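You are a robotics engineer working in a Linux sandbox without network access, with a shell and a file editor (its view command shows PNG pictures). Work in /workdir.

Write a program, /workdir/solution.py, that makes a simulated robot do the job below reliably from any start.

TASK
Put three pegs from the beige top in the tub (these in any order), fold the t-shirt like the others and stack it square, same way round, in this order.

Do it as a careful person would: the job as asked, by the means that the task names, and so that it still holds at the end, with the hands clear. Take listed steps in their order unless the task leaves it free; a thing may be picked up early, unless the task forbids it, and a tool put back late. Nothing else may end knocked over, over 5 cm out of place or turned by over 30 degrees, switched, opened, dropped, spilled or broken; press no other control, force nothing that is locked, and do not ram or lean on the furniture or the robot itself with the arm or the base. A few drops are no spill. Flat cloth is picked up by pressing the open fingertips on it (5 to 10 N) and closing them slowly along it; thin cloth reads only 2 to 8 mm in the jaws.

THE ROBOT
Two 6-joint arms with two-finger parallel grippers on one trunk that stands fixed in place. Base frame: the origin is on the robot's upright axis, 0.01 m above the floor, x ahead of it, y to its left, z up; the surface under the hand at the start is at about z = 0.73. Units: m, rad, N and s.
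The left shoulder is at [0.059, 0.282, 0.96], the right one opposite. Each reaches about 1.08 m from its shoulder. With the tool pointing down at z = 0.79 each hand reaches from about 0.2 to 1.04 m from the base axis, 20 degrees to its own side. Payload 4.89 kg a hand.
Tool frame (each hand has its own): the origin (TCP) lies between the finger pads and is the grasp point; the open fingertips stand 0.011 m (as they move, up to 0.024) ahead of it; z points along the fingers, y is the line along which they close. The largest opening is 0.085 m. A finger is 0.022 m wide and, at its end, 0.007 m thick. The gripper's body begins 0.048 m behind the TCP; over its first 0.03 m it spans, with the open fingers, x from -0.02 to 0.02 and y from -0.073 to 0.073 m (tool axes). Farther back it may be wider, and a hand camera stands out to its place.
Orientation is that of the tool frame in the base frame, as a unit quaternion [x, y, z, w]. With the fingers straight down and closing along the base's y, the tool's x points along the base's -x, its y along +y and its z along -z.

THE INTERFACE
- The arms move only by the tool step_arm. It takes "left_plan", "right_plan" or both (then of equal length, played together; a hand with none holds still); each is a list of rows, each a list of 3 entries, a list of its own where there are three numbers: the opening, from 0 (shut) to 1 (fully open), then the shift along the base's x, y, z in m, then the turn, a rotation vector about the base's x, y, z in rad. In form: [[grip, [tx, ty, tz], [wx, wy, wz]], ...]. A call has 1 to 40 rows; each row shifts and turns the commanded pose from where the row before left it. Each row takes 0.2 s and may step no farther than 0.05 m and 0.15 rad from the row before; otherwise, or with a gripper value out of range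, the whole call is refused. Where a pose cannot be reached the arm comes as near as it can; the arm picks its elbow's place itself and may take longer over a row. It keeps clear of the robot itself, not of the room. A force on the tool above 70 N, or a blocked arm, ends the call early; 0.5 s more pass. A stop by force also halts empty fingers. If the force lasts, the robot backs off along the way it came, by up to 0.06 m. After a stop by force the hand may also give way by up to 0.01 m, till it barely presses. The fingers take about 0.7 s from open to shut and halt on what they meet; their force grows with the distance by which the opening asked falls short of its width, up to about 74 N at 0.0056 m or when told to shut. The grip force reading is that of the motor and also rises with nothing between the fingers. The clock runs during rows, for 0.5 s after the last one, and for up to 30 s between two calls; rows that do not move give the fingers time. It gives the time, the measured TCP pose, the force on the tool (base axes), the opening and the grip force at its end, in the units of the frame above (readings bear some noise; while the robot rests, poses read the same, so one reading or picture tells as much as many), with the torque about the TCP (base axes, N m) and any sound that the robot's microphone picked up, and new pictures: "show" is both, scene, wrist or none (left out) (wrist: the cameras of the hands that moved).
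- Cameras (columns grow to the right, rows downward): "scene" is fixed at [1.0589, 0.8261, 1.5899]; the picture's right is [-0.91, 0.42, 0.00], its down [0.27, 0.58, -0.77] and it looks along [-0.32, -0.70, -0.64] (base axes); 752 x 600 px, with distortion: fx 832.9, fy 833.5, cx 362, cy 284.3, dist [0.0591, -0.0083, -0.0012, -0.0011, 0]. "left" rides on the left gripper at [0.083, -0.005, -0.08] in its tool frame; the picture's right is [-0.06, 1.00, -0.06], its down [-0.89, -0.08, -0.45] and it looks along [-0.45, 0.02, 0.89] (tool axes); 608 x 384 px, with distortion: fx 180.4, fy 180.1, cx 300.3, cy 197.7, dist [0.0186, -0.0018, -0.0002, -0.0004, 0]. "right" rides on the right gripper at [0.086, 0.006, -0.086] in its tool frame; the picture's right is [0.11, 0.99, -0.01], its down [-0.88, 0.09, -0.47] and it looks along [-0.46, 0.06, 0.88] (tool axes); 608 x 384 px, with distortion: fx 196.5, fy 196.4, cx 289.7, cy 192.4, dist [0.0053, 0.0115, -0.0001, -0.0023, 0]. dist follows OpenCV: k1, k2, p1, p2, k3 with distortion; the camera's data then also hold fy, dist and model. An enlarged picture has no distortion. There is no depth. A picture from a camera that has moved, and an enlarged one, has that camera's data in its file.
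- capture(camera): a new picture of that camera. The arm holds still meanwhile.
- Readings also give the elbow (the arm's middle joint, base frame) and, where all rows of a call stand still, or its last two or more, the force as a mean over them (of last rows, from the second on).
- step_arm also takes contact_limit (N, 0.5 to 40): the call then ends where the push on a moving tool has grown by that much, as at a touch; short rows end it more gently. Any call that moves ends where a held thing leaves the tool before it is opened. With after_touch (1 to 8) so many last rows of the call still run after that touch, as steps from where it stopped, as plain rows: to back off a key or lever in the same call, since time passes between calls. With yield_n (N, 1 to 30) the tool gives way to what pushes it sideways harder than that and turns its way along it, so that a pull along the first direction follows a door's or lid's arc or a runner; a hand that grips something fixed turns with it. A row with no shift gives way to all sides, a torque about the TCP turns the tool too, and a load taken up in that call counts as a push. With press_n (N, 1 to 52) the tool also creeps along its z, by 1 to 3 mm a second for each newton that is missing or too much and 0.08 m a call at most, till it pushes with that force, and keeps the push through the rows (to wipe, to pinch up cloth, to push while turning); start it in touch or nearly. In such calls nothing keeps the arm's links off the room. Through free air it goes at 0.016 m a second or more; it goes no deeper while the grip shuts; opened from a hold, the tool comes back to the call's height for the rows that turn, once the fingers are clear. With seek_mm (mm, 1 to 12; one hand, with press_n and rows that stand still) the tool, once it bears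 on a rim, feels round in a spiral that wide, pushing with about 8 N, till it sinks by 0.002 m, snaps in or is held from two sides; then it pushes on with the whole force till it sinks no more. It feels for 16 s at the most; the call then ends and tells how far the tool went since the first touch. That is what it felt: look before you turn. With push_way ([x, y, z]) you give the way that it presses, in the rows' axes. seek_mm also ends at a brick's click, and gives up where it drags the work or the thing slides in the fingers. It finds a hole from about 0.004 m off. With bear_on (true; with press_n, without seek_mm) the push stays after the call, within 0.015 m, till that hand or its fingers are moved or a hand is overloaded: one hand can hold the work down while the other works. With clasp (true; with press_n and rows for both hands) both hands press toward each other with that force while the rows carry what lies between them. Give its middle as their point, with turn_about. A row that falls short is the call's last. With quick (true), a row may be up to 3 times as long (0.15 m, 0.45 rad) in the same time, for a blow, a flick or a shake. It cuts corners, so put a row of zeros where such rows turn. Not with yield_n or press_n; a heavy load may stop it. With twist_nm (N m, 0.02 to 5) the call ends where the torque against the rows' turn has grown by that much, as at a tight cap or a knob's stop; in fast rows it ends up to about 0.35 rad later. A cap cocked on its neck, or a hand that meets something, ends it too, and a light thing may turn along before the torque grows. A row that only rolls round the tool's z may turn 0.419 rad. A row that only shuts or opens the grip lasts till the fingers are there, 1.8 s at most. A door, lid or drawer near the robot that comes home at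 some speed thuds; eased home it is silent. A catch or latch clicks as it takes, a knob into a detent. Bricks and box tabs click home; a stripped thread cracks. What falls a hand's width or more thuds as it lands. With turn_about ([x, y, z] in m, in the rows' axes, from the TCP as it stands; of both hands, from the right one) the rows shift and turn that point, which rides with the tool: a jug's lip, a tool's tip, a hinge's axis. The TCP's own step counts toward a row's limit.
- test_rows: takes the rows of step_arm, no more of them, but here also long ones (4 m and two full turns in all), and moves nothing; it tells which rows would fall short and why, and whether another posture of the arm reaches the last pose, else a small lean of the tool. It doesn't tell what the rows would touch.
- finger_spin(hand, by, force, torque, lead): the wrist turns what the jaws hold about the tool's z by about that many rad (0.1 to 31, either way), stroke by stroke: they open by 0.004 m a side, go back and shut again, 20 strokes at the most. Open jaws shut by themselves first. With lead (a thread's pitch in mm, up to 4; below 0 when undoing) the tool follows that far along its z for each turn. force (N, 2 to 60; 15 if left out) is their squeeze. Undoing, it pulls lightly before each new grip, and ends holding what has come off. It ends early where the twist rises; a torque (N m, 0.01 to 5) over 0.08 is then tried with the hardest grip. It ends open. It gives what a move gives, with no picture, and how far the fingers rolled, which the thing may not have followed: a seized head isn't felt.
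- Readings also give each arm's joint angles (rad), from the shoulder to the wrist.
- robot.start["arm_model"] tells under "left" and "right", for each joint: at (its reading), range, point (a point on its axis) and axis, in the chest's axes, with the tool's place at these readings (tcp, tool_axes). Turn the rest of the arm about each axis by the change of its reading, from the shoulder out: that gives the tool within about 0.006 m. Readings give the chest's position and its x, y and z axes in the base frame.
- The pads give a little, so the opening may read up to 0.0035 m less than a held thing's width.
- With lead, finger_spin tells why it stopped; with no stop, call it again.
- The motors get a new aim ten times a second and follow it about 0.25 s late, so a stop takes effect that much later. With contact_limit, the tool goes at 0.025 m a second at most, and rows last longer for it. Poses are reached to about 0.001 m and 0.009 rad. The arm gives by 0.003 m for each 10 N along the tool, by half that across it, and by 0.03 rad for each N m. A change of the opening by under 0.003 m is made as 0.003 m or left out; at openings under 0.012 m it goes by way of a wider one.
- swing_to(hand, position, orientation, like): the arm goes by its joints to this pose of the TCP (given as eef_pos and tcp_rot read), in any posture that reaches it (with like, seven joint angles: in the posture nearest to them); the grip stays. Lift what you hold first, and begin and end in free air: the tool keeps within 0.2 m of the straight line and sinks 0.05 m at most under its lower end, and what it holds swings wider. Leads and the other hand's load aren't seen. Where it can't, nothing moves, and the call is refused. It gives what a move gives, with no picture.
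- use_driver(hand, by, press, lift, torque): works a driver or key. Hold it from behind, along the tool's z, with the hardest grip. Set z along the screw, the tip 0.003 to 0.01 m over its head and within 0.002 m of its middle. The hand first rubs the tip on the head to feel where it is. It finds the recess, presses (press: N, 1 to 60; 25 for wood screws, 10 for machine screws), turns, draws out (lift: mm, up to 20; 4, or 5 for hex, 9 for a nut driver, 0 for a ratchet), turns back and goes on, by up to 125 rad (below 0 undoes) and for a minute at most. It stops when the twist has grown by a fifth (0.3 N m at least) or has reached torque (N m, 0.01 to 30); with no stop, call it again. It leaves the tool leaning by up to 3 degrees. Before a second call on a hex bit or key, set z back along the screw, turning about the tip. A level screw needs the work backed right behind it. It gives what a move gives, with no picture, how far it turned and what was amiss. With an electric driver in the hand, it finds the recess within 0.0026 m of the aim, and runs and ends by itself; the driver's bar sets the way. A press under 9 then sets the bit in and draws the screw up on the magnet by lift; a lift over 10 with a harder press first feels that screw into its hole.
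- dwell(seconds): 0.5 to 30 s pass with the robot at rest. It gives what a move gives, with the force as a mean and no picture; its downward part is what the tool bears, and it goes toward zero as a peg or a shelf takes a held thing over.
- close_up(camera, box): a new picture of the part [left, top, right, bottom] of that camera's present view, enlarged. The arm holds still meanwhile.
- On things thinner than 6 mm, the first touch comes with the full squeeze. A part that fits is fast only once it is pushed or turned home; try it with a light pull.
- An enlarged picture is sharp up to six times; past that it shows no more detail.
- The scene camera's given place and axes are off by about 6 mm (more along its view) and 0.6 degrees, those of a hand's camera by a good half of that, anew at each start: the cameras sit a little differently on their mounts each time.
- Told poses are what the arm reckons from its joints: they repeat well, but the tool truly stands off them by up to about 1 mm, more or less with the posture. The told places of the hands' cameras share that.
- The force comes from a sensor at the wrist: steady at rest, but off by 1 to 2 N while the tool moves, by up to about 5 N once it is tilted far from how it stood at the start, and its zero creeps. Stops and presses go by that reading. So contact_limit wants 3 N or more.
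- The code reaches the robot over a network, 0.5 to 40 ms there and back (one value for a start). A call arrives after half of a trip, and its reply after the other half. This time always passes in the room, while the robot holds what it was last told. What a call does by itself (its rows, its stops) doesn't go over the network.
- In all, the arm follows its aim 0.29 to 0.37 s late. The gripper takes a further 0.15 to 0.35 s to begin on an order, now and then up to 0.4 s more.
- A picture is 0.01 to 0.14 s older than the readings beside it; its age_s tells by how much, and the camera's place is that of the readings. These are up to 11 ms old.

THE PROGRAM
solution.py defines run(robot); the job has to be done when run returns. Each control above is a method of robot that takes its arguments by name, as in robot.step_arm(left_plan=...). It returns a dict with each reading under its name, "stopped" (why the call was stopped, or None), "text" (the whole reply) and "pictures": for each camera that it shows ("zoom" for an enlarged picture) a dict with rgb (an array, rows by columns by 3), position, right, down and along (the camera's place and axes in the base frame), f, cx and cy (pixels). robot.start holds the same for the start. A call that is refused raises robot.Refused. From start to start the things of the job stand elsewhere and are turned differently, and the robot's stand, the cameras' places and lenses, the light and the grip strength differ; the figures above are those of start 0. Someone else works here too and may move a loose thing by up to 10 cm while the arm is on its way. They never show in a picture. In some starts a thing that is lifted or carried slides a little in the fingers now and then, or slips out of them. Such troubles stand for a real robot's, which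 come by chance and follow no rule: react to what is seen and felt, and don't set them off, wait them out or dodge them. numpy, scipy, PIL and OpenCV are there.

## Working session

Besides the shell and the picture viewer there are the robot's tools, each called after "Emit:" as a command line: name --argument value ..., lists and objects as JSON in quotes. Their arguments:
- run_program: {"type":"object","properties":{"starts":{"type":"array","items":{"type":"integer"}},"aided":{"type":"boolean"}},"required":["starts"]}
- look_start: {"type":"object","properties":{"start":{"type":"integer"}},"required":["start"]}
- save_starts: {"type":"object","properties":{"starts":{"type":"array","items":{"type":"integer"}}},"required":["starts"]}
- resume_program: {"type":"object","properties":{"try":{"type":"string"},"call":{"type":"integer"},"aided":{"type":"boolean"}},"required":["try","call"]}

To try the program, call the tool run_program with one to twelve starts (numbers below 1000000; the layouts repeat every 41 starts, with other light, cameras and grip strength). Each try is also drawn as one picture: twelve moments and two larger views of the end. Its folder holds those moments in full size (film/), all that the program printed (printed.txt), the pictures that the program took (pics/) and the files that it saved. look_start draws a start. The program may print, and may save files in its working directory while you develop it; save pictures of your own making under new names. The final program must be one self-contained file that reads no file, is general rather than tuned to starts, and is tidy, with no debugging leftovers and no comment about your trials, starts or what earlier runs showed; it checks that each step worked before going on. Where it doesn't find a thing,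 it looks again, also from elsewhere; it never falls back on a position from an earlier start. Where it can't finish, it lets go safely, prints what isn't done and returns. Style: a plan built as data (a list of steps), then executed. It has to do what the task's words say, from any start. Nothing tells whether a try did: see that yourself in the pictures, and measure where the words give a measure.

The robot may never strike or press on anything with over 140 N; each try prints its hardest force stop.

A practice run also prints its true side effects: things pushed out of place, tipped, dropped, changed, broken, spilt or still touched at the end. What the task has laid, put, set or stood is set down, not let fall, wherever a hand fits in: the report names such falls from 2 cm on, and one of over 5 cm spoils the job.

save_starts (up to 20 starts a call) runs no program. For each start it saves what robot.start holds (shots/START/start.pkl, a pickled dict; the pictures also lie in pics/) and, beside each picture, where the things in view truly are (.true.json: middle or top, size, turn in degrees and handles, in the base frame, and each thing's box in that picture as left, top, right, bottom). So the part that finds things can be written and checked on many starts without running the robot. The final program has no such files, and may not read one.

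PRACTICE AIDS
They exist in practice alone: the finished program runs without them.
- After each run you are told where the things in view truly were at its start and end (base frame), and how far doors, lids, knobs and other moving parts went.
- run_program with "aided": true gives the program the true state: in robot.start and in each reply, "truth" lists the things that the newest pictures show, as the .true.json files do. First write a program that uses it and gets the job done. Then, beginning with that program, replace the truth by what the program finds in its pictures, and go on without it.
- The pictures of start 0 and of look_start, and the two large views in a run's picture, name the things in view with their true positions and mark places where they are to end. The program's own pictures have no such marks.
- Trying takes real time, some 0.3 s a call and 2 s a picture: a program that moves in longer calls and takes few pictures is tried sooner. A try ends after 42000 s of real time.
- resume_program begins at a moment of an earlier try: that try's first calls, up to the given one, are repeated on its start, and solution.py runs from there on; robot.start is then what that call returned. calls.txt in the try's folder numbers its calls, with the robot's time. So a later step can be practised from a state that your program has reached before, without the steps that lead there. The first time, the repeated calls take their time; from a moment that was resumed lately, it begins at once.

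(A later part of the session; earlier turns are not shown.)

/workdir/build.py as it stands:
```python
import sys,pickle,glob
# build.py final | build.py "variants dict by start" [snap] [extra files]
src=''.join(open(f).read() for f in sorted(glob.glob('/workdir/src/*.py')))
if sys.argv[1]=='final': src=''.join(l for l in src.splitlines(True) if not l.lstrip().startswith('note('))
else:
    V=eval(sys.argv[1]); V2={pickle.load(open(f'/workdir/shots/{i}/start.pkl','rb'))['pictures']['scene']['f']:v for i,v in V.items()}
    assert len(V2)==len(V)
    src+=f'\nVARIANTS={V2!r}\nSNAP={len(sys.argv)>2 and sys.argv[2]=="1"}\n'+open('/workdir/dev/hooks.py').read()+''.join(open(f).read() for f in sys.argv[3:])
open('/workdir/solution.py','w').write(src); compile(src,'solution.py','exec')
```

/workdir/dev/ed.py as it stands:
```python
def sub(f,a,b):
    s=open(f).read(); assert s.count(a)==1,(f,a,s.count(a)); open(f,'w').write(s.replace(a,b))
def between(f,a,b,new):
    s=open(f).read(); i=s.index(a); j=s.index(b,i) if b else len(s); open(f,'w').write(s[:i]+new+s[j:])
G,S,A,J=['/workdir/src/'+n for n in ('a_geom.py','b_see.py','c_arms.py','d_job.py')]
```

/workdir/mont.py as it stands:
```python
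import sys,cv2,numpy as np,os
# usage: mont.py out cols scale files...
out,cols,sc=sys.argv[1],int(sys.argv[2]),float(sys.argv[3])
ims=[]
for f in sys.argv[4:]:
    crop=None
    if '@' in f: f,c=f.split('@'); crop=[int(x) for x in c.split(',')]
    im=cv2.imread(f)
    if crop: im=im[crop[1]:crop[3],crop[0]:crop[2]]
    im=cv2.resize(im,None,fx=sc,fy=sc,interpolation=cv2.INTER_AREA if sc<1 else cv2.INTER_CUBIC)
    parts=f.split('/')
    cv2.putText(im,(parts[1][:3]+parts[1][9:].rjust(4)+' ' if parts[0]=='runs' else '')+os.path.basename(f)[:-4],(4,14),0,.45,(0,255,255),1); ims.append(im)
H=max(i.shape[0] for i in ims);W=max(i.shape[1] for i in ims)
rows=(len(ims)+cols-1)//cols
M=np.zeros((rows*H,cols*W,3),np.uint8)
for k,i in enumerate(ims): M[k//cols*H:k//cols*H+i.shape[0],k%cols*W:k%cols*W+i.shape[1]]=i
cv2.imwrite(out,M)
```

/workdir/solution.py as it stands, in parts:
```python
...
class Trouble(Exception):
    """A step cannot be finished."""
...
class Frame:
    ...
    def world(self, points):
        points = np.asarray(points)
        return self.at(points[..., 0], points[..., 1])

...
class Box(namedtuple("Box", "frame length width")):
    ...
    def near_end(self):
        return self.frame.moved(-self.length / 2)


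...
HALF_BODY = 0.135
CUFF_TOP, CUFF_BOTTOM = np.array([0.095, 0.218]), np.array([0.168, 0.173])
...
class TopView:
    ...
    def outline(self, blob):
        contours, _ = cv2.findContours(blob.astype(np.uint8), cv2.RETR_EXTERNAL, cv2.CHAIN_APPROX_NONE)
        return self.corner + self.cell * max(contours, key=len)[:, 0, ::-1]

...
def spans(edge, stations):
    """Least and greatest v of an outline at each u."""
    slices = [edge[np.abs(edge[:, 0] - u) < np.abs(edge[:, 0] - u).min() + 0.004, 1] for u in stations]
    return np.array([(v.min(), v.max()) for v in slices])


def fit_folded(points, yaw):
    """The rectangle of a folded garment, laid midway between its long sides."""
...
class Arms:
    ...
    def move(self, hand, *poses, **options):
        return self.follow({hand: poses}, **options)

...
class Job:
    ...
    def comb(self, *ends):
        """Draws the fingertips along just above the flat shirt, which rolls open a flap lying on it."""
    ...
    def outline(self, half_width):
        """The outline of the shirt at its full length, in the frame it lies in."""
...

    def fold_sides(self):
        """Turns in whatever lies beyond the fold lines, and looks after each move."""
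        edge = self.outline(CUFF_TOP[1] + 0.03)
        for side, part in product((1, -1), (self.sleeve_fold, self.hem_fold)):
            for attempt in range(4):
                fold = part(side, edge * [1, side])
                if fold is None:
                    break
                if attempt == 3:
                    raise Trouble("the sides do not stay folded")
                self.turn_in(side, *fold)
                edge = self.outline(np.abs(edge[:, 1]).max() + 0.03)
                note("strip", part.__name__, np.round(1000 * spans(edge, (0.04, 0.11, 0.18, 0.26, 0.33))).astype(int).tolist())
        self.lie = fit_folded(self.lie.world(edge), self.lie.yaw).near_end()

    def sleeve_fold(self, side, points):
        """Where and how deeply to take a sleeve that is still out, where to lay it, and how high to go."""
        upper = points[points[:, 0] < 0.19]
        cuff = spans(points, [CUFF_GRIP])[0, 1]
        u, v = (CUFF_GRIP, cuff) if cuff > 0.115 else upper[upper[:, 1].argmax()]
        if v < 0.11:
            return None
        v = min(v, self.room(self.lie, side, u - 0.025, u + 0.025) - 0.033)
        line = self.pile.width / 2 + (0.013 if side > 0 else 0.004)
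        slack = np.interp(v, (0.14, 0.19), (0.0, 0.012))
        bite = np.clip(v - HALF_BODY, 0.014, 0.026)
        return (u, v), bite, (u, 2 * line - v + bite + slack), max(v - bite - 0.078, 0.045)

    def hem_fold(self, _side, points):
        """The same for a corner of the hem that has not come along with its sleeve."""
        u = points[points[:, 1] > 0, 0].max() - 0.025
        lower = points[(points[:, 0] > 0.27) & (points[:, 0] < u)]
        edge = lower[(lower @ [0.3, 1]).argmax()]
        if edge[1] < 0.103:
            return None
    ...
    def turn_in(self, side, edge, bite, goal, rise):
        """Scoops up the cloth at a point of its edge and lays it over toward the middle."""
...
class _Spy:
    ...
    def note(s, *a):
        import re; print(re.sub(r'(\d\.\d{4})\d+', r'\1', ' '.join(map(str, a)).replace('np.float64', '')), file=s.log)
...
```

View /workdir/pics/m0.png

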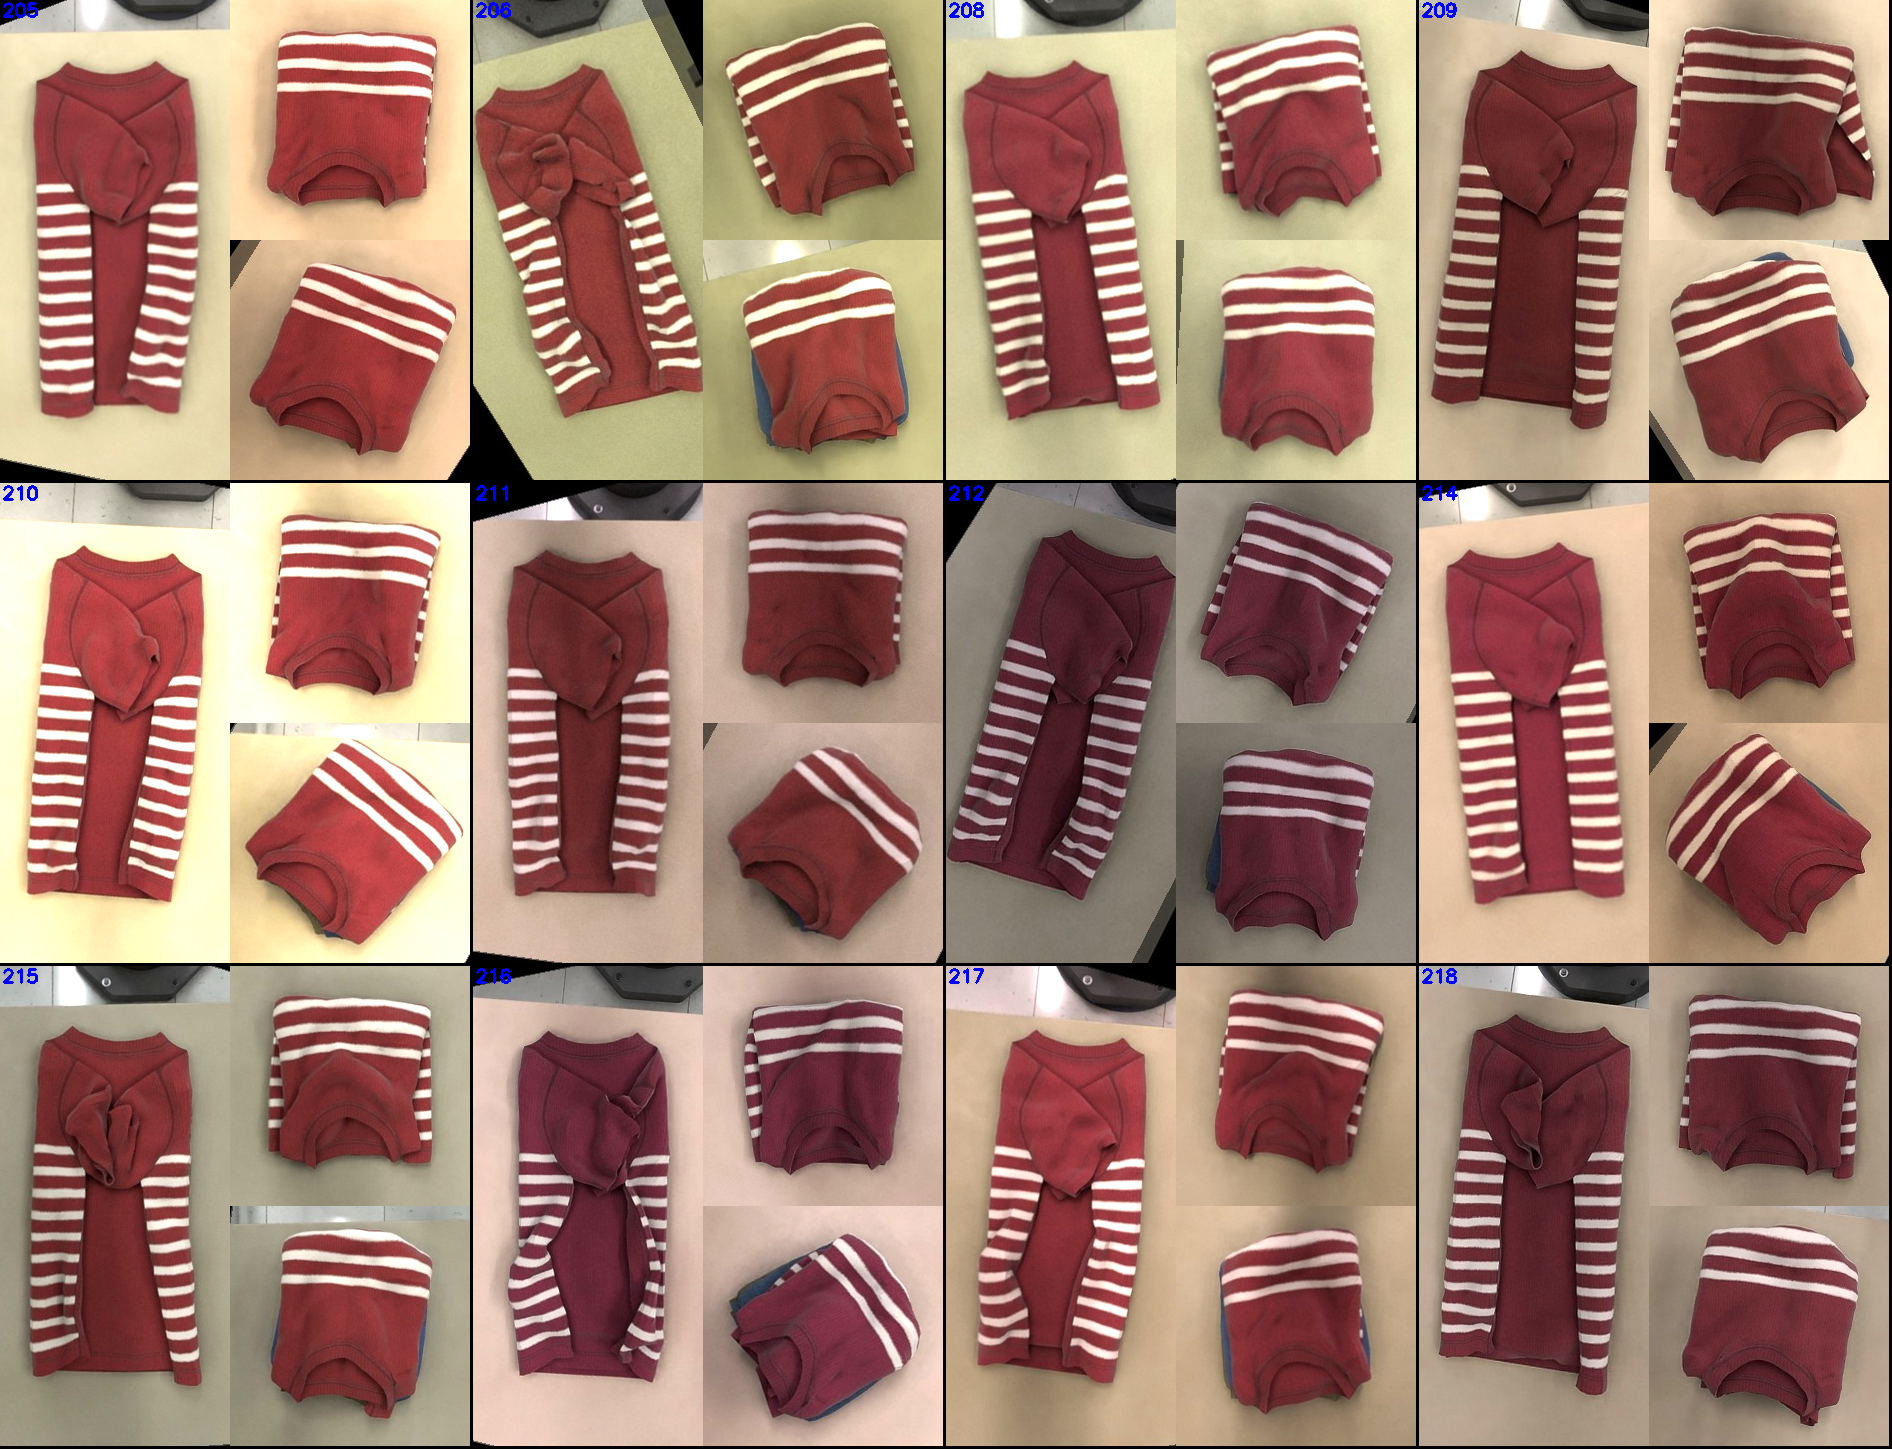

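```bash
cd /workdir && for d in runs/10[567]_*; do echo -n "${d#runs/} "; grep '^strip' $d/log.txt | sed 's/strip //; s/_fold//; s/sleeve/S/; s/hem/H/' | python3 -c "
import sys,re
o=[];n=0
for l in sys.stdin:
    k=l[0]; a=eval(l[2:]); n+= k=='S'
    o.append(k+str([x[1] for x in a] if n==1 else [-x[0] for x in a]).replace(',',''))
print(' '.join(o), '| L', str([x[1] for x in a]).replace(',','') if o else '')"; done; cat rs.py
```

```text
105_start102 S[75 83 84 102 126] H[74 84 84 80 69] S[75 79 75 112 138] H[73 78 77 83 81] | L [74 83 85 78 69]
105_start103 S[80 81 76 103 132] H[80 82 78 78 74] S[75 77 76 89 122] H[74 76 78 80 77] | L [82 84 78 80 76]
105_start104 S[90 93 87 103 129] H[90 95 89 87 78] S[78 79 76 99 123] H[78 80 79 80 78] | L [83 88 87 83 74]
105_start105 S[72 75 72 102 130] H[72 74 72 71 68] S[74 76 68 109 127] H[73 75 71 79 75] | L [71 76 74 72 63]
105_start106 S[74 78 80 87 93] S[73 74 70 98 110] H[72 75 73 72 64] | L [66 73 77 86 92]
105_start107 S[75 78 73 101 128] H[76 79 78 76 73] S[77 77 72 90 116] H[79 79 75 76 70] | L [66 71 72 71 67]
105_start108 S[86 88 83 103 126] H[84 89 87 84 73] S[77 80 78 90 120] H[77 81 80 81 74] | L [79 83 80 80 71]
105_start109 S[83 87 84 109 132] H[83 87 86 83 67] S[82 81 78 78 73] | L [77 81 82 79 64]
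105_start110 S[75 80 78 109 132] H[75 81 80 76 68] S[73 74 66 98 121] H[75 76 73 78 70] | L [68 76 77 74 63]
105_start111 S[80 82 81 99 124] H[78 82 86 83 75] S[76 78 74 78 117] H[76 78 76 79 77] | L [73 78 81 82 76]
105_start166 S[74 79 76 105 132] H[74 79 76 107 129] H[74 79 77 76 71] S[72 74 68 80 88] | L [75 80 80 80 69]
105_start172  | L 
106_start143 S[78 81 80 83 86] S[79 78 74 96 120] H[77 77 75 75 72] | L [74 78 81 83 83]
106_start144 S[81 81 78 79 74] S[79 79 77 75 70] | L [75 77 75 75 71]
106_start145 S[76 78 74 95 127] H[75 77 75 75 71] S[77 78 67 106 122] H[76 77 76 72 72] | L [70 74 75 76 72]
106_start146 S[74 76 79 82 86] S[75 74 71 104 104] H[73 73 72 71 65] | L [72 74 79 81 86]
106_start147 S[84 82 80 80 77] S[83 82 78 77 73] | L [75 75 73 76 73]
106_start148 S[78 84 80 103 122] H[78 84 82 81 68] S[76 78 74 74 67] | L [72 80 81 79 68]
106_start149 S[76 78 79 82 81] S[76 77 77 82 86] | L [75 78 82 84 81]
106_start150 S[78 81 79 88 94] S[67 71 69 104 111] H[69 74 73 80 71] | L [72 77 78 84 87]
106_start151 S[83 84 81 107 128] H[81 85 84 83 71] S[71 75 76 92 119] H[72 77 78 79 73] | L [78 84 86 82 74]
106_start152 S[78 80 74 109 132] H[78 81 80 81 75] S[73 76 70 85 96] | L [74 77 80 79 72]
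106_start172 S[80 88 87 107 127] H[80 90 88 86 75] S[78 80 79 88 114] H[78 79 77 79 61] | L [71 83 86 83 74]
106_start29 S[85 87 85 105 128] H[85 88 86 85 76] S[80 80 75 75 71] | L [76 79 77 81 71]
107_start205 S[84 87 83 103 128] H[84 86 83 77 62] S[75 76 73 76 75] | L [78 83 79 75 63]
107_start206 S[71 77 76 104 124] H[71 77 77 79 79] S[68 74 70 109 131] H[69 75 72 77 74] | L [70 76 76 76 73]
107_start208 S[81 83 81 83 83] S[73 75 70 91 107] H[73 76 72 71 65] | L [74 79 79 82 84]
107_start209 S[84 86 85 92 97] S[80 85 80 82 80] | L [79 83 83 90 94]
107_start210 S[80 85 80 101 125] H[80 86 82 81 71] S[76 77 74 89 106] H[75 77 76 75 72] | L [75 82 81 80 72]
107_start211 S[82 86 84 101 126] H[83 87 85 83 73] S[77 78 73 100 111] H[74 77 75 74 67] | L [75 80 81 80 70]
107_start212 S[77 79 75 95 124] H[77 79 77 84 74] S[73 73 71 95 106] H[72 73 73 72 71] | L [72 74 77 82 72]
107_start214 S[81 81 77 80 76] S[76 78 74 90 115] H[74 75 74 73 69] | L [75 77 79 79 78]
107_start215 S[78 81 80 90 97] S[51 58 64 102 95] H[51 58 64 67 68] | L [97 97 92 94 95]
107_start216 S[71 75 71 101 129] H[69 74 70 67 68] S[74 76 72 103 123] H[74 75 72 79 71] | L [68 73 73 72 67]
107_start217 S[76 81 78 105 126] H[76 81 80 82 71] S[71 75 71 103 124] H[66 71 70 74 69] | L [72 77 79 79 67]
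107_start218 S[77 79 80 88 92] S[82 83 78 104 123] H[80 80 79 79 75] | L [78 82 83 89 91]
import sys,glob,pickle,re,os,numpy as np
# rs.py RUN step "variants" snap [last step]: solution that goes on from the first call of a step in the tries of RUN
run,step,V=sys.argv[1],sys.argv[2],eval(sys.argv[3]); snap=len(sys.argv)>4 and sys.argv[4]=='1'; stop=sys.argv[5] if len(sys.argv)>5 else None
ST={}
for d in sorted(glob.glob(f'runs/{run}_*')):
    st=int(d.split('start')[1]); log=open(d+'/log.txt').read()
    m=re.search(r'^\[(\d+)\] '+step+r'[/ ]',log,re.M)
    if not m: continue
    n=int(m[1])-1
    x=pickle.load(open(sorted(glob.glob(d+f'/v*_{step}.pkl'))[0],'rb')); x.pop('truth')
    clock=float(open(d+'/calls.txt').read().split('\n%d '%n)[1].split()[0])
    x['fv']=float(re.search(r'fence \[ *\S+ +([-\d.]+)',log)[1]); x['K']=V.get(st,V.get('all',{}))
    p=re.search(r'packet \(\(([\d.]+)\), \(([\d.]+)',log); x['packet']=p and (float(p[1]),float(p[2]))
    ST[clock]=x; print(os.path.basename(d),n,end='; ')
os.system(f'python3 build.py "{{}}" {int(snap)}')
open('solution.py','a').write(f'''
from numpy import array
ST={ST!r}
def _restore(j):
    x=ST[min(ST,key=lambda c:abs(c-j.arms.reading['clock']))]
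    j.z=x['z0']; j.table=Frame(*x['table']); j.tub=Box(Frame(*x['tub']),.1,.1); j.pile=Box(Frame(*x['pile']),.169,.152)
    if 'back' in x: j.lie=Frame(*x['back']); j.shirt_at=j.lie.at(.18,0)
    else: j.shirt_at=j.table.at(.2,0)
    if x['packet'] and 'back' in x: j.packet=Box(j.lie.moved(x['packet'][0]/2),*x['packet'])
    j.arms.fence=j.table.moved(.25,x['fv'],np.pi/2)
    for h in HANDS: j.arms.mounts[h].error=x['err'][h]
_n=[s.__name__ for _,s in PLAN]
PLAN=[('restore',_restore)]+PLAN[_n.index({step!r}):{f"_n.index({stop!r})+1" if stop else ""}]
'''+''.join(open(f).read() for f in os.environ.get('X','').split()))
```

```bash
cd /workdir && python3 - <<'E'
exec(open('dev/ed.py').read())
between(J,'    def fold_sides(self):','    def sleeve_fold','''    def fold_sides(self):
        """Turns in whatever lies beyond the fold lines, and looks after each move."""
        edge = self.outline(CUFF_TOP[1] + 0.03)
        for side in (1, -1):
            edge = self.fold_part(self.sleeve_fold, side, edge)
            edge = self.reopen_flap(side, edge)
            edge = self.fold_part(self.hem_fold, side, edge)
        self.lie = fit_folded(self.lie.world(edge), self.lie.yaw).near_end()

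    def fold_part(self, part, side, edge):
        """Turns a part in till it stays, and gives the outline that results."""
        for _ in range(3):
            fold = part(side, edge * [1, side])
            if fold:
                self.turn_in(side, *fold)
                edge = self.outline(np.abs(edge[:, 1]).max() + 0.03)
                note("strip", part.__name__, np.round(1000 * spans(edge, (0.04, 0.11, 0.18, 0.26, 0.33))).astype(int).tolist())
        if part(side, edge * [1, side]):
            raise Trouble("the sides do not stay folded")
        return edge

    def reopen_flap(self, side, edge):
        """Combs open a hem corner that has come only part of the way with its sleeve, to fold it anew."""
        points = edge * [1, side]
        u = points[points[:, 1] > 0, 0].max() - 0.035
        v = spans(points, [u])[0, 1]
        if not 0.085 < v < 0.103:
            return edge
        self.comb((u, side * (2 * v - HALF_BODY - 0.028)), (u, side * HALF_BODY))
        edge = self.outline(max(np.abs(edge[:, 1]).max(), HALF_BODY) + 0.03)
        note("strip", "C", np.round(1000 * spans(edge, (0.04, 0.11, 0.18, 0.26, 0.33))).astype(int).tolist())
        return edge

''')
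s=open('rs.py').read()
s=s.replace("    n=int(m[1])-1\n","""    n=int(m[1])-1
    if os.environ.get('AT'):
        AT=eval(os.environ['AT'])
        if st not in AT: continue
        n=int(re.findall(r'^\\[(\\d+)\\] '+AT[st][0]+' ',log,re.M)[AT[st][1]])
""").replace("glob.glob(f'runs/{run}_*')","glob.glob(f'runs/{run}_*')")
open('rs.py','w').write(s)
E
L="'fold_sides/turn_in/let_go'"; AT="{209:($L,1),218:($L,1),215:($L,1),106:($L,1),150:($L,1),143:($L,1),152:($L,5)}" python3 rs.py '10[567]' fold_sides "{'all':{}}" 0 fold_sides; grep -o '^ST={[0-9.]*\|}, [0-9.]*: {' solution.py
```

```text
105_start106 127; 106_start143 127; 106_start150 130; 106_start152 164; 107_start209 125; 107_start215 132; 107_start218 123; ST={225.8
}, 233.3: {
}, 243.1: {
}, 332.0: {
}, 223.5: {
}, 241.0: {
```

```bash
cd /workdir && for p in 105_start106:127 106_start143:127 106_start150:130 106_start152:164 107_start209:125 107_start215:132 107_start218:123; do grep "^\[${p#*:}\]" runs/${p%:*}/log.txt | cut -c1-110; done
```

```text
[127] fold_sides/turn_in/let_go t=225.8 w=467 | r [0.7911, -0.1243, 0.8386] F[-1.0, 0.9, 1.1] g0.0181 0.0 
[127] fold_sides/turn_in/let_go t=233.3 w=662 | r [0.7521, -0.2751, 0.8378] F[2.5, -0.7, 0.2] g0.0181 0.2 
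[130] fold_sides/turn_in/let_go t=243.1 w=571 | r [0.8006, -0.1367, 0.8379] F[-0.7, 0.6, -0.3] g0.0184 0.0 
[164] fold_sides/turn_in/let_go t=332.0 w=915 | r [0.7669, 0.0421, 0.8462] F[-0.4, -1.4, 0.2] g0.0184 0.0 
[125] fold_sides/turn_in/let_go t=223.5 w=651 | r [0.7475, -0.3184, 0.8363] F[-0.6, 0.2, 1.6] g0.0185 0.1 
[132] fold_sides/turn_in/let_go t=241.0 w=625 | r [0.7809, -0.1577, 0.8448] F[0.3, -1.5, -2.1] g0.0176 0.0 
[123] fold_sides/turn_in/let_go t=225.8 w=628 | r [0.7378, -0.2512, 0.8385] F[0.4, -2.8, -2.2] g0.0176 0.1 
```

```bash
cd /workdir && L="'fold_sides/turn_in/let_go'"; AT="{209:($L,1),218:($L,1),215:($L,1),150:($L,1),143:($L,1),152:($L,5)}" python3 rs.py '10[567]' fold_sides "{'all':{}}" 0 fold_sides
```

```text
106_start143 127; 106_start150 130; 106_start152 164; 107_start209 125; 107_start215 132; 107_start218 123; 
```

Emit:
resume_program --try "107_start209" --call 125

```text
start 209: the program ran to its end; ended at 272 s after 25 calls; force stops 0; side effects: none; picture: runs/108_start209/film.png
truly, at the start (base frame, m): peg middle [0.778, -0.106, 0.741], turned -124.0 degrees; shirt tub top [0.91, -0.012, 0.74], turned -104.0 degrees; peg middle [0.726, -0.025, 0.741], turned -90.0 degrees; peg middle [0.803, 0.015, 0.741], turned -74.0 degrees; striped t-shirt middle [0.829, -0.284, 0.741], its own corners (two of the hem, then the upper outer ends) [[0.661, -0.148, 0.738], [0.645, -0.417, 0.741], [0.941, -0.431, 0.737], [0.937, -0.096, 0.739]], the middle of its top edge [0.927, -0.251, 0.747], 90% lying open; tub middle [0.91, -0.012, 0.753], turned -104.0 degrees; folded blue t-shirt middle [0.683, -0.616, 0.765]; folded green t-shirt middle [0.691, -0.618, 0.745]
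truly, at the end (base frame, m): peg middle [0.933, -0.016, 0.745], turned -102.0 degrees; shirt tub top [0.909, -0.012, 0.74], turned -104.0 degrees; peg middle [0.914, -0.012, 0.745], turned -103.0 degrees; peg middle [0.891, -0.004, 0.745], turned -103.0 degrees; striped t-shirt middle [0.822, -0.273, 0.744], its own corners (two of the hem, then the upper outer ends) [[0.985, -0.286, 0.759], [0.991, -0.33, 0.75], [0.736, -0.239, 0.754], [0.768, -0.29, 0.747]], the middle of its top edge [0.663, -0.247, 0.738], 57% lying open; folded blue t-shirt middle [0.683, -0.616, 0.765]; folded green t-shirt middle [0.691, -0.618, 0.745]
```

Emit:
resume_program --try "107_start218" --call 123

```text
start 218: the program ran to its end; ended at 306 s after 37 calls; force stops 0; side effects: none; picture: runs/109_start218/film.png
truly, at the start (base frame, m): peg middle [0.743, 0.136, 0.742], turned -85.0 degrees; shirt tub top [0.875, 0.042, 0.741], turned -90.0 degrees; peg middle [0.761, -0.017, 0.742], turned -129.0 degrees; peg middle [0.786, 0.084, 0.742], turned -75.0 degrees; striped t-shirt middle [0.818, -0.247, 0.741], its own corners (two of the hem, then the upper outer ends) [[0.645, -0.099, 0.739], [0.632, -0.368, 0.741], [0.899, -0.454, 0.74], [0.893, -0.163, 0.758]], the middle of its top edge [0.978, -0.248, 0.739], 98% lying open
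truly, at the end (base frame, m): peg middle [0.902, 0.04, 0.746], turned -91.0 degrees; shirt tub top [0.875, 0.042, 0.741], turned -90.0 degrees; peg middle [0.88, 0.04, 0.746], turned -90.0 degrees; peg middle [0.857, 0.041, 0.746], turned -90.0 degrees; striped t-shirt middle [0.825, -0.211, 0.746], its own corners (two of the hem, then the upper outer ends) [[0.978, -0.216, 0.743], [1.017, -0.281, 0.747], [0.738, -0.278, 0.753], [0.761, -0.219, 0.766]], the middle of its top edge [0.666, -0.208, 0.739], 58% lying open; folded blue t-shirt middle [0.707, -0.494, 0.767]; folded green t-shirt middle [0.713, -0.501, 0.747]
```

Emit:
resume_program --try "106_start150" --call 130

```text
start 150: the program ran to its end; ended at 334 s after 40 calls; force stops 0; side effects: none; picture: runs/110_start150/film.png
truly, at the start (base frame, m): peg middle [0.758, 0.255, 0.743], turned -106.0 degrees; shirt tub top [0.869, 0.221, 0.743], turned -80.0 degrees; peg middle [0.773, 0.149, 0.743], turned -85.0 degrees; peg middle [0.682, 0.186, 0.743], turned -62.0 degrees; striped t-shirt middle [0.866, -0.079, 0.741], its own corners (two of the hem, then the upper outer ends) [[0.665, 0.026, 0.741], [0.707, -0.24, 0.743], [0.985, -0.272, 0.742], [0.92, 0.141, 0.742]], the middle of its top edge [1.025, -0.054, 0.74], 100% lying open; tub middle [0.869, 0.221, 0.755], turned -80.0 degrees
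truly, at the end (base frame, m): peg middle [0.895, 0.22, 0.747], turned -81.0 degrees; shirt tub top [0.869, 0.221, 0.743], turned -80.0 degrees; peg middle [0.874, 0.217, 0.747], turned -78.0 degrees; peg middle [0.85, 0.213, 0.747], turned -80.0 degrees; striped t-shirt middle [0.898, -0.102, 0.747], its own corners (two of the hem, then the upper outer ends) [[1.054, -0.121, 0.751], [1.05, -0.074, 0.753], [0.84, -0.067, 0.757], [0.84, -0.131, 0.753]], the middle of its top edge [0.738, -0.108, 0.74], 48% lying open
```

```bash
cd /workdir; for r in 108 109 110; do grep '^strip' runs/${r}_*/log.txt; done; rm -f pics/m0.png; python3 mont.py pics/m0.png 5 0.6 $(for r in 108 109 110; do ls runs/${r}_*/v*.jpg | head -4;  ls runs/${r}_*/v*.jpg | tail -1; done)
```

```text
strip C [[-100, 79], [-204, 90], [-127, 96], [-129, 113], [-126, 132]]
strip hem_fold [[-86, 82], [-203, 90], [-125, 91], [-128, 87], [-128, 74]]
strip sleeve_fold [[-78, 77], [-82, 86], [-79, 88], [-79, 84], [-78, 73]]
strip C [[-65, 74], [-148, 96], [-183, 118], [-82, 149], [-59, 175]]
strip hem_fold [[-60, 72], [-142, 91], [-187, 96], [-82, 105], [-58, 114]]
strip hem_fold [[-51, 69], [-135, 83], [-191, 81], [-88, 83], [-67, 82]]
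strip sleeve_fold [[-57, 65], [-82, 83], [-96, 79], [-82, 85], [-65, 84]]
strip C [[-98, 76], [-208, 88], [-165, 96], [-119, 121], [-115, 144]]
strip hem_fold [[-93, 77], [-206, 87], [-165, 85], [-117, 75], [-112, 72]]
strip sleeve_fold [[-66, 75], [-70, 87], [-70, 85], [-70, 75], [-102, 71]]
strip C [[-62, -19], [-87, 69], [-109, 58], [-134, 30], [-183, 1]]
strip hem_fold [[-62, -52], [-89, 60], [-92, 57], [-90, 42], [-90, 25]]
```

View /workdir/pics/m0.png

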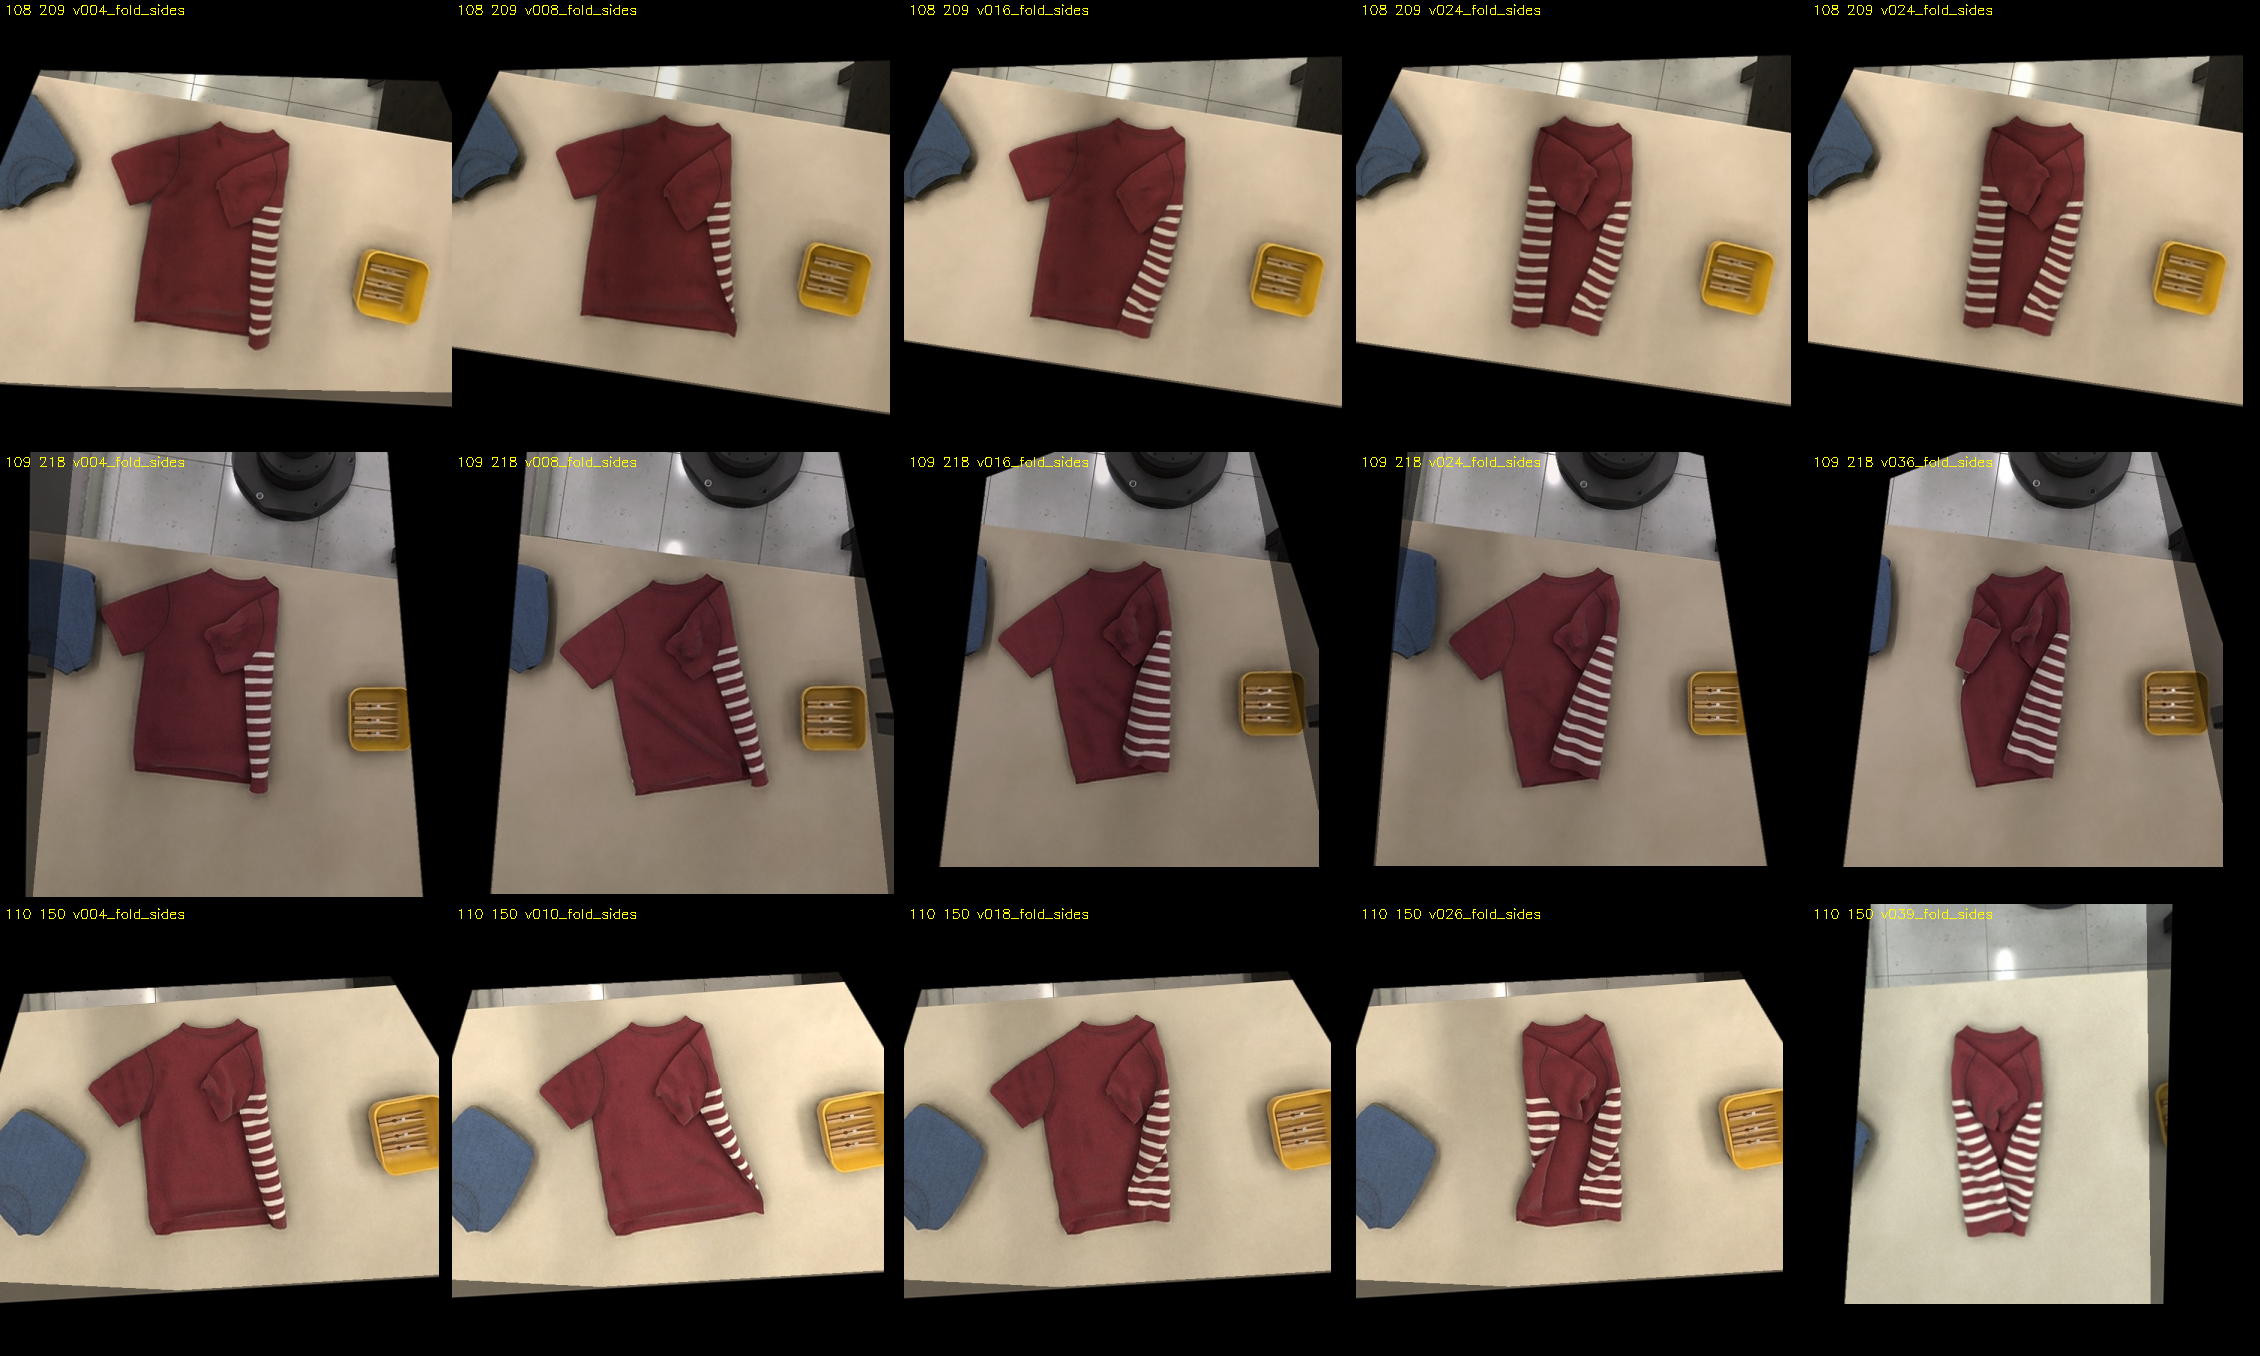

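```bash
cd /workdir && cp old/src_105/d_job.py /tmp/d_old.py && python3 - <<'E'
import glob,re,hashlib
seen=set()
for f in sorted(glob.glob('runs/*/solution.py')):
    s=open(f).read()
    m=re.search(r'def fold_sides?\(.*?(?=\n    def |\ndef )',s,re.S)
    if not m: continue
    t='\n'.join(l for l in m[0].split('\n') if 'note(' not in l)
    h=hashlib.md5(t.encode()).hexdigest()
    if h in seen: continue
    seen.add(h); print(f.split('/')[1], [l.strip()[:150] for l in t.split('\n') if l.strip().startswith('for ') or 'first' in l][:4])
E
grep -l -i "hem_first\|hemfirst\|'order'" runs/*/solution.py | head
```

```text
006_start13 []
007_start0 []
008_start0 []
009_start1 ['"""Turns in whatever lies beyond the fold lines: sleeves first, then hem corners."""', 'for _ in range(9):', 'for side in (1, -1):']
011_start11 ['parts = (self.hem_fold, self.sleeve_fold)[::1 if K["hem_first"] else -1]', 'for side, part in product((1, -1), (*parts, parts[0])):', 'for attempt in range(4):']
012_start12 ['for side, part in product((1, -1), (self.sleeve_fold, self.hem_fold)):', 'for attempt in range(4):']
034_start100 ['for side, part in product((1, -1), (self.sleeve_fold, self.hem_fold)):', 'for attempt in range(4):']
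108_start209 ['for side in (1, -1):']
runs/011_start11/solution.py
runs/011_start12/solution.py
runs/011_start15/solution.py
runs/011_start17/solution.py
runs/011_start19/solution.py
runs/011_start4/solution.py
runs/011_start50/solution.py
runs/011_start7/solution.py
runs/011_start84/solution.py
runs/011_start9/solution.py
```

```bash
cd /workdir && grep -h "^VARIANTS\|^K *=" runs/011_start11/solution.py | cut -c1-900; for d in runs/011_*; do echo "$d: $(grep -i '^strip\|_fold' $d/log.txt | grep -v '^\[' | grep -v view | cut -c1-110 | tr '\n' '|' | sed 's/strip //g; s/, / /g' | cut -c1-520)"; done
```

```text
K = dict(hem_in=0.012, hem_gap=0.024, hem_z=0.016, drag_h=0.2, drag_v=0.08, top_w=0.075, hem_w=0.07, cuff_u=0.135, side_h=0.0, side_v=0.14,
VARIANTS={619.7: {'open': 'sweep'}, 657.1: {'open': 'edge', 'press': 4}, 656.8: {}, 774.8: {'hem_first': False}, 712.9: {'hem_z': 0.011}, 729.7: {'skew': -0.45}, 707.4: {'pitch': 0.42, 'press': 4}, 653.4: {'hem_first': False}, 658.5: {}, 816.5: {'hem_in': 0.009, 'hem_gap': 0.022}}
runs/011_start11: sleeve_fold [[-120 76] [-212 76] [-132 72] [-133 75] [-128 73]]|sleeve_fold [[-78 71] [-77 72] [-73 72] [-73 74] [-72 73]]|
runs/011_start12: sleeve_fold [[-115 80] [-158 80] [-130 77] [-132 95] [-131 128]]|hem_fold [[-117 80] [-159 81] [-131 80] [-132 80] [-131 71]]|sleeve_fold [[-75 77] [-77 79] [-77 79] [-116 77] [-127 65]]|hem_fold [[-74 77] [-77 79] [-76 79] [-77 75] [-70 64]]|
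runs/011_start15: hem_fold [[-113 76] [-207 150] [-130 182] [-132 76] [-132 44]]|sleeve_fold [[-111 74] [-206 84] [-130 82] [-132 71] [-132 43]]|hem_fold [[-86 63] [-169 79] [-164 83] [-93 78] [-73 54]]|sleeve_fold [[-76 62] [-89 80] [-92 84] [-97 80] [-79 55]]|
runs/011_start17: hem_fold [[-105 77] [-202 144] [-127 102] [-126 66] [-123 65]]|sleeve_fold [[-102 74] [-201 86] [-127 81] [-126 69] [-123 66]]|hem_fold [[-80 68] [-151 84] [-157 81] [-73 73] [-57 76]]|sleeve_fold [[-71 70] [-79 94] [-71 93] [-64 75] [-58 76]]|
runs/011_start19: hem_fold [[-107 83] [-209 152] [-128 165] [-128 77] [-126 65]]|sleeve_fold [[-106 77] [-208 93] [-129 96] [-128 95] [-127 76]]|hem_fold [[-88 67] [-206 92] [-175 112] [-126 134] [-117 135]]|hem_fold [[-71 56] [-182 87] [-191 113] [-122 139] [-111 143]]|sleeve_fold [[-74 49] [-78 83] [-76 109] [-74 137] [-72 142]]|
runs/011_start4: hem_fold [[-80 61] [-205 140] [-163 193] [-129 82] [-128 58]]|sleeve_fold [[-79 61] [-205 77] [-129 75] [-129 77] [-129 57]]|hem_fold [[-53 54] [-160 75] [-169 76] [-84 86] [-59 61]]|sleeve_fold [[-56 54] [-84 79] [-76 79] [-72 89] [-61 62]]|
runs/011_start50: hem_fold [[-93 87] [-209 197] [-132 186] [-139 126] [-142 116]]|hem_fold [[-67 72] [-204 170] [-133 210] [-145 122] [-153 109]]|sleeve_fold [[-58 12] [-188 78] [-127 72] [-141 69] [-152 66]]|hem_fold [[-42 -7] [-200 72] [-169 70] [-135 72] [-139 72]]|hem_fold [[-31 -20] [-200 69] [-174 69] [-136 71] [-141 71]]|hem_fold [[-34 -24] [-193 66] [-179 68] [-134 72] [-139 74]]|
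runs/011_start7: hem_fold [[-104 75] [-158 154] [-131 124] [-132 72] [-129 64]]|sleeve_fold [[-102 73] [-158 84] [-131 81] [-132 75] [-129 64]]|hem_fold [[-78 68] [-152 81] [-106 81] [-67 75] [-59 64]]|sleeve_fold [[-74 67] [-84 82] [-73 83] [-69 75] [-59 65]]|
runs/011_start84: hem_fold [[-105 84] [-146 144] [-127 161] [-129 73] [-126 69]]|sleeve_fold [[-104 71] [-150 77] [-132 72] [-135 67] [-135 59]]|hem_fold [[-65 55] [-162 73] [-138 79] [-115 79] [-86 84]]|hem_fold [[-71 55] [-165 71] [-142 75] [-120 74] [-91 78]]|hem_fold [[-70 54] [-166 70] [-142 74] [-121 73] [-91 77]]|
runs/011_start9: hem_fold [[-51 -18] [-151 152] [-132 143] [-125 106] [-120 75]]|sleeve_fold [[-43 -28] [-153 82] [-137 82] [-128 86] [-124 72]]|hem_fold [[-47 52] [-129 80] [-118 83] [-68 87] [-62 76]]|sleeve_fold [[-47 53] [-88 82] [-86 88] [-71 91] [-61 78]]|
```

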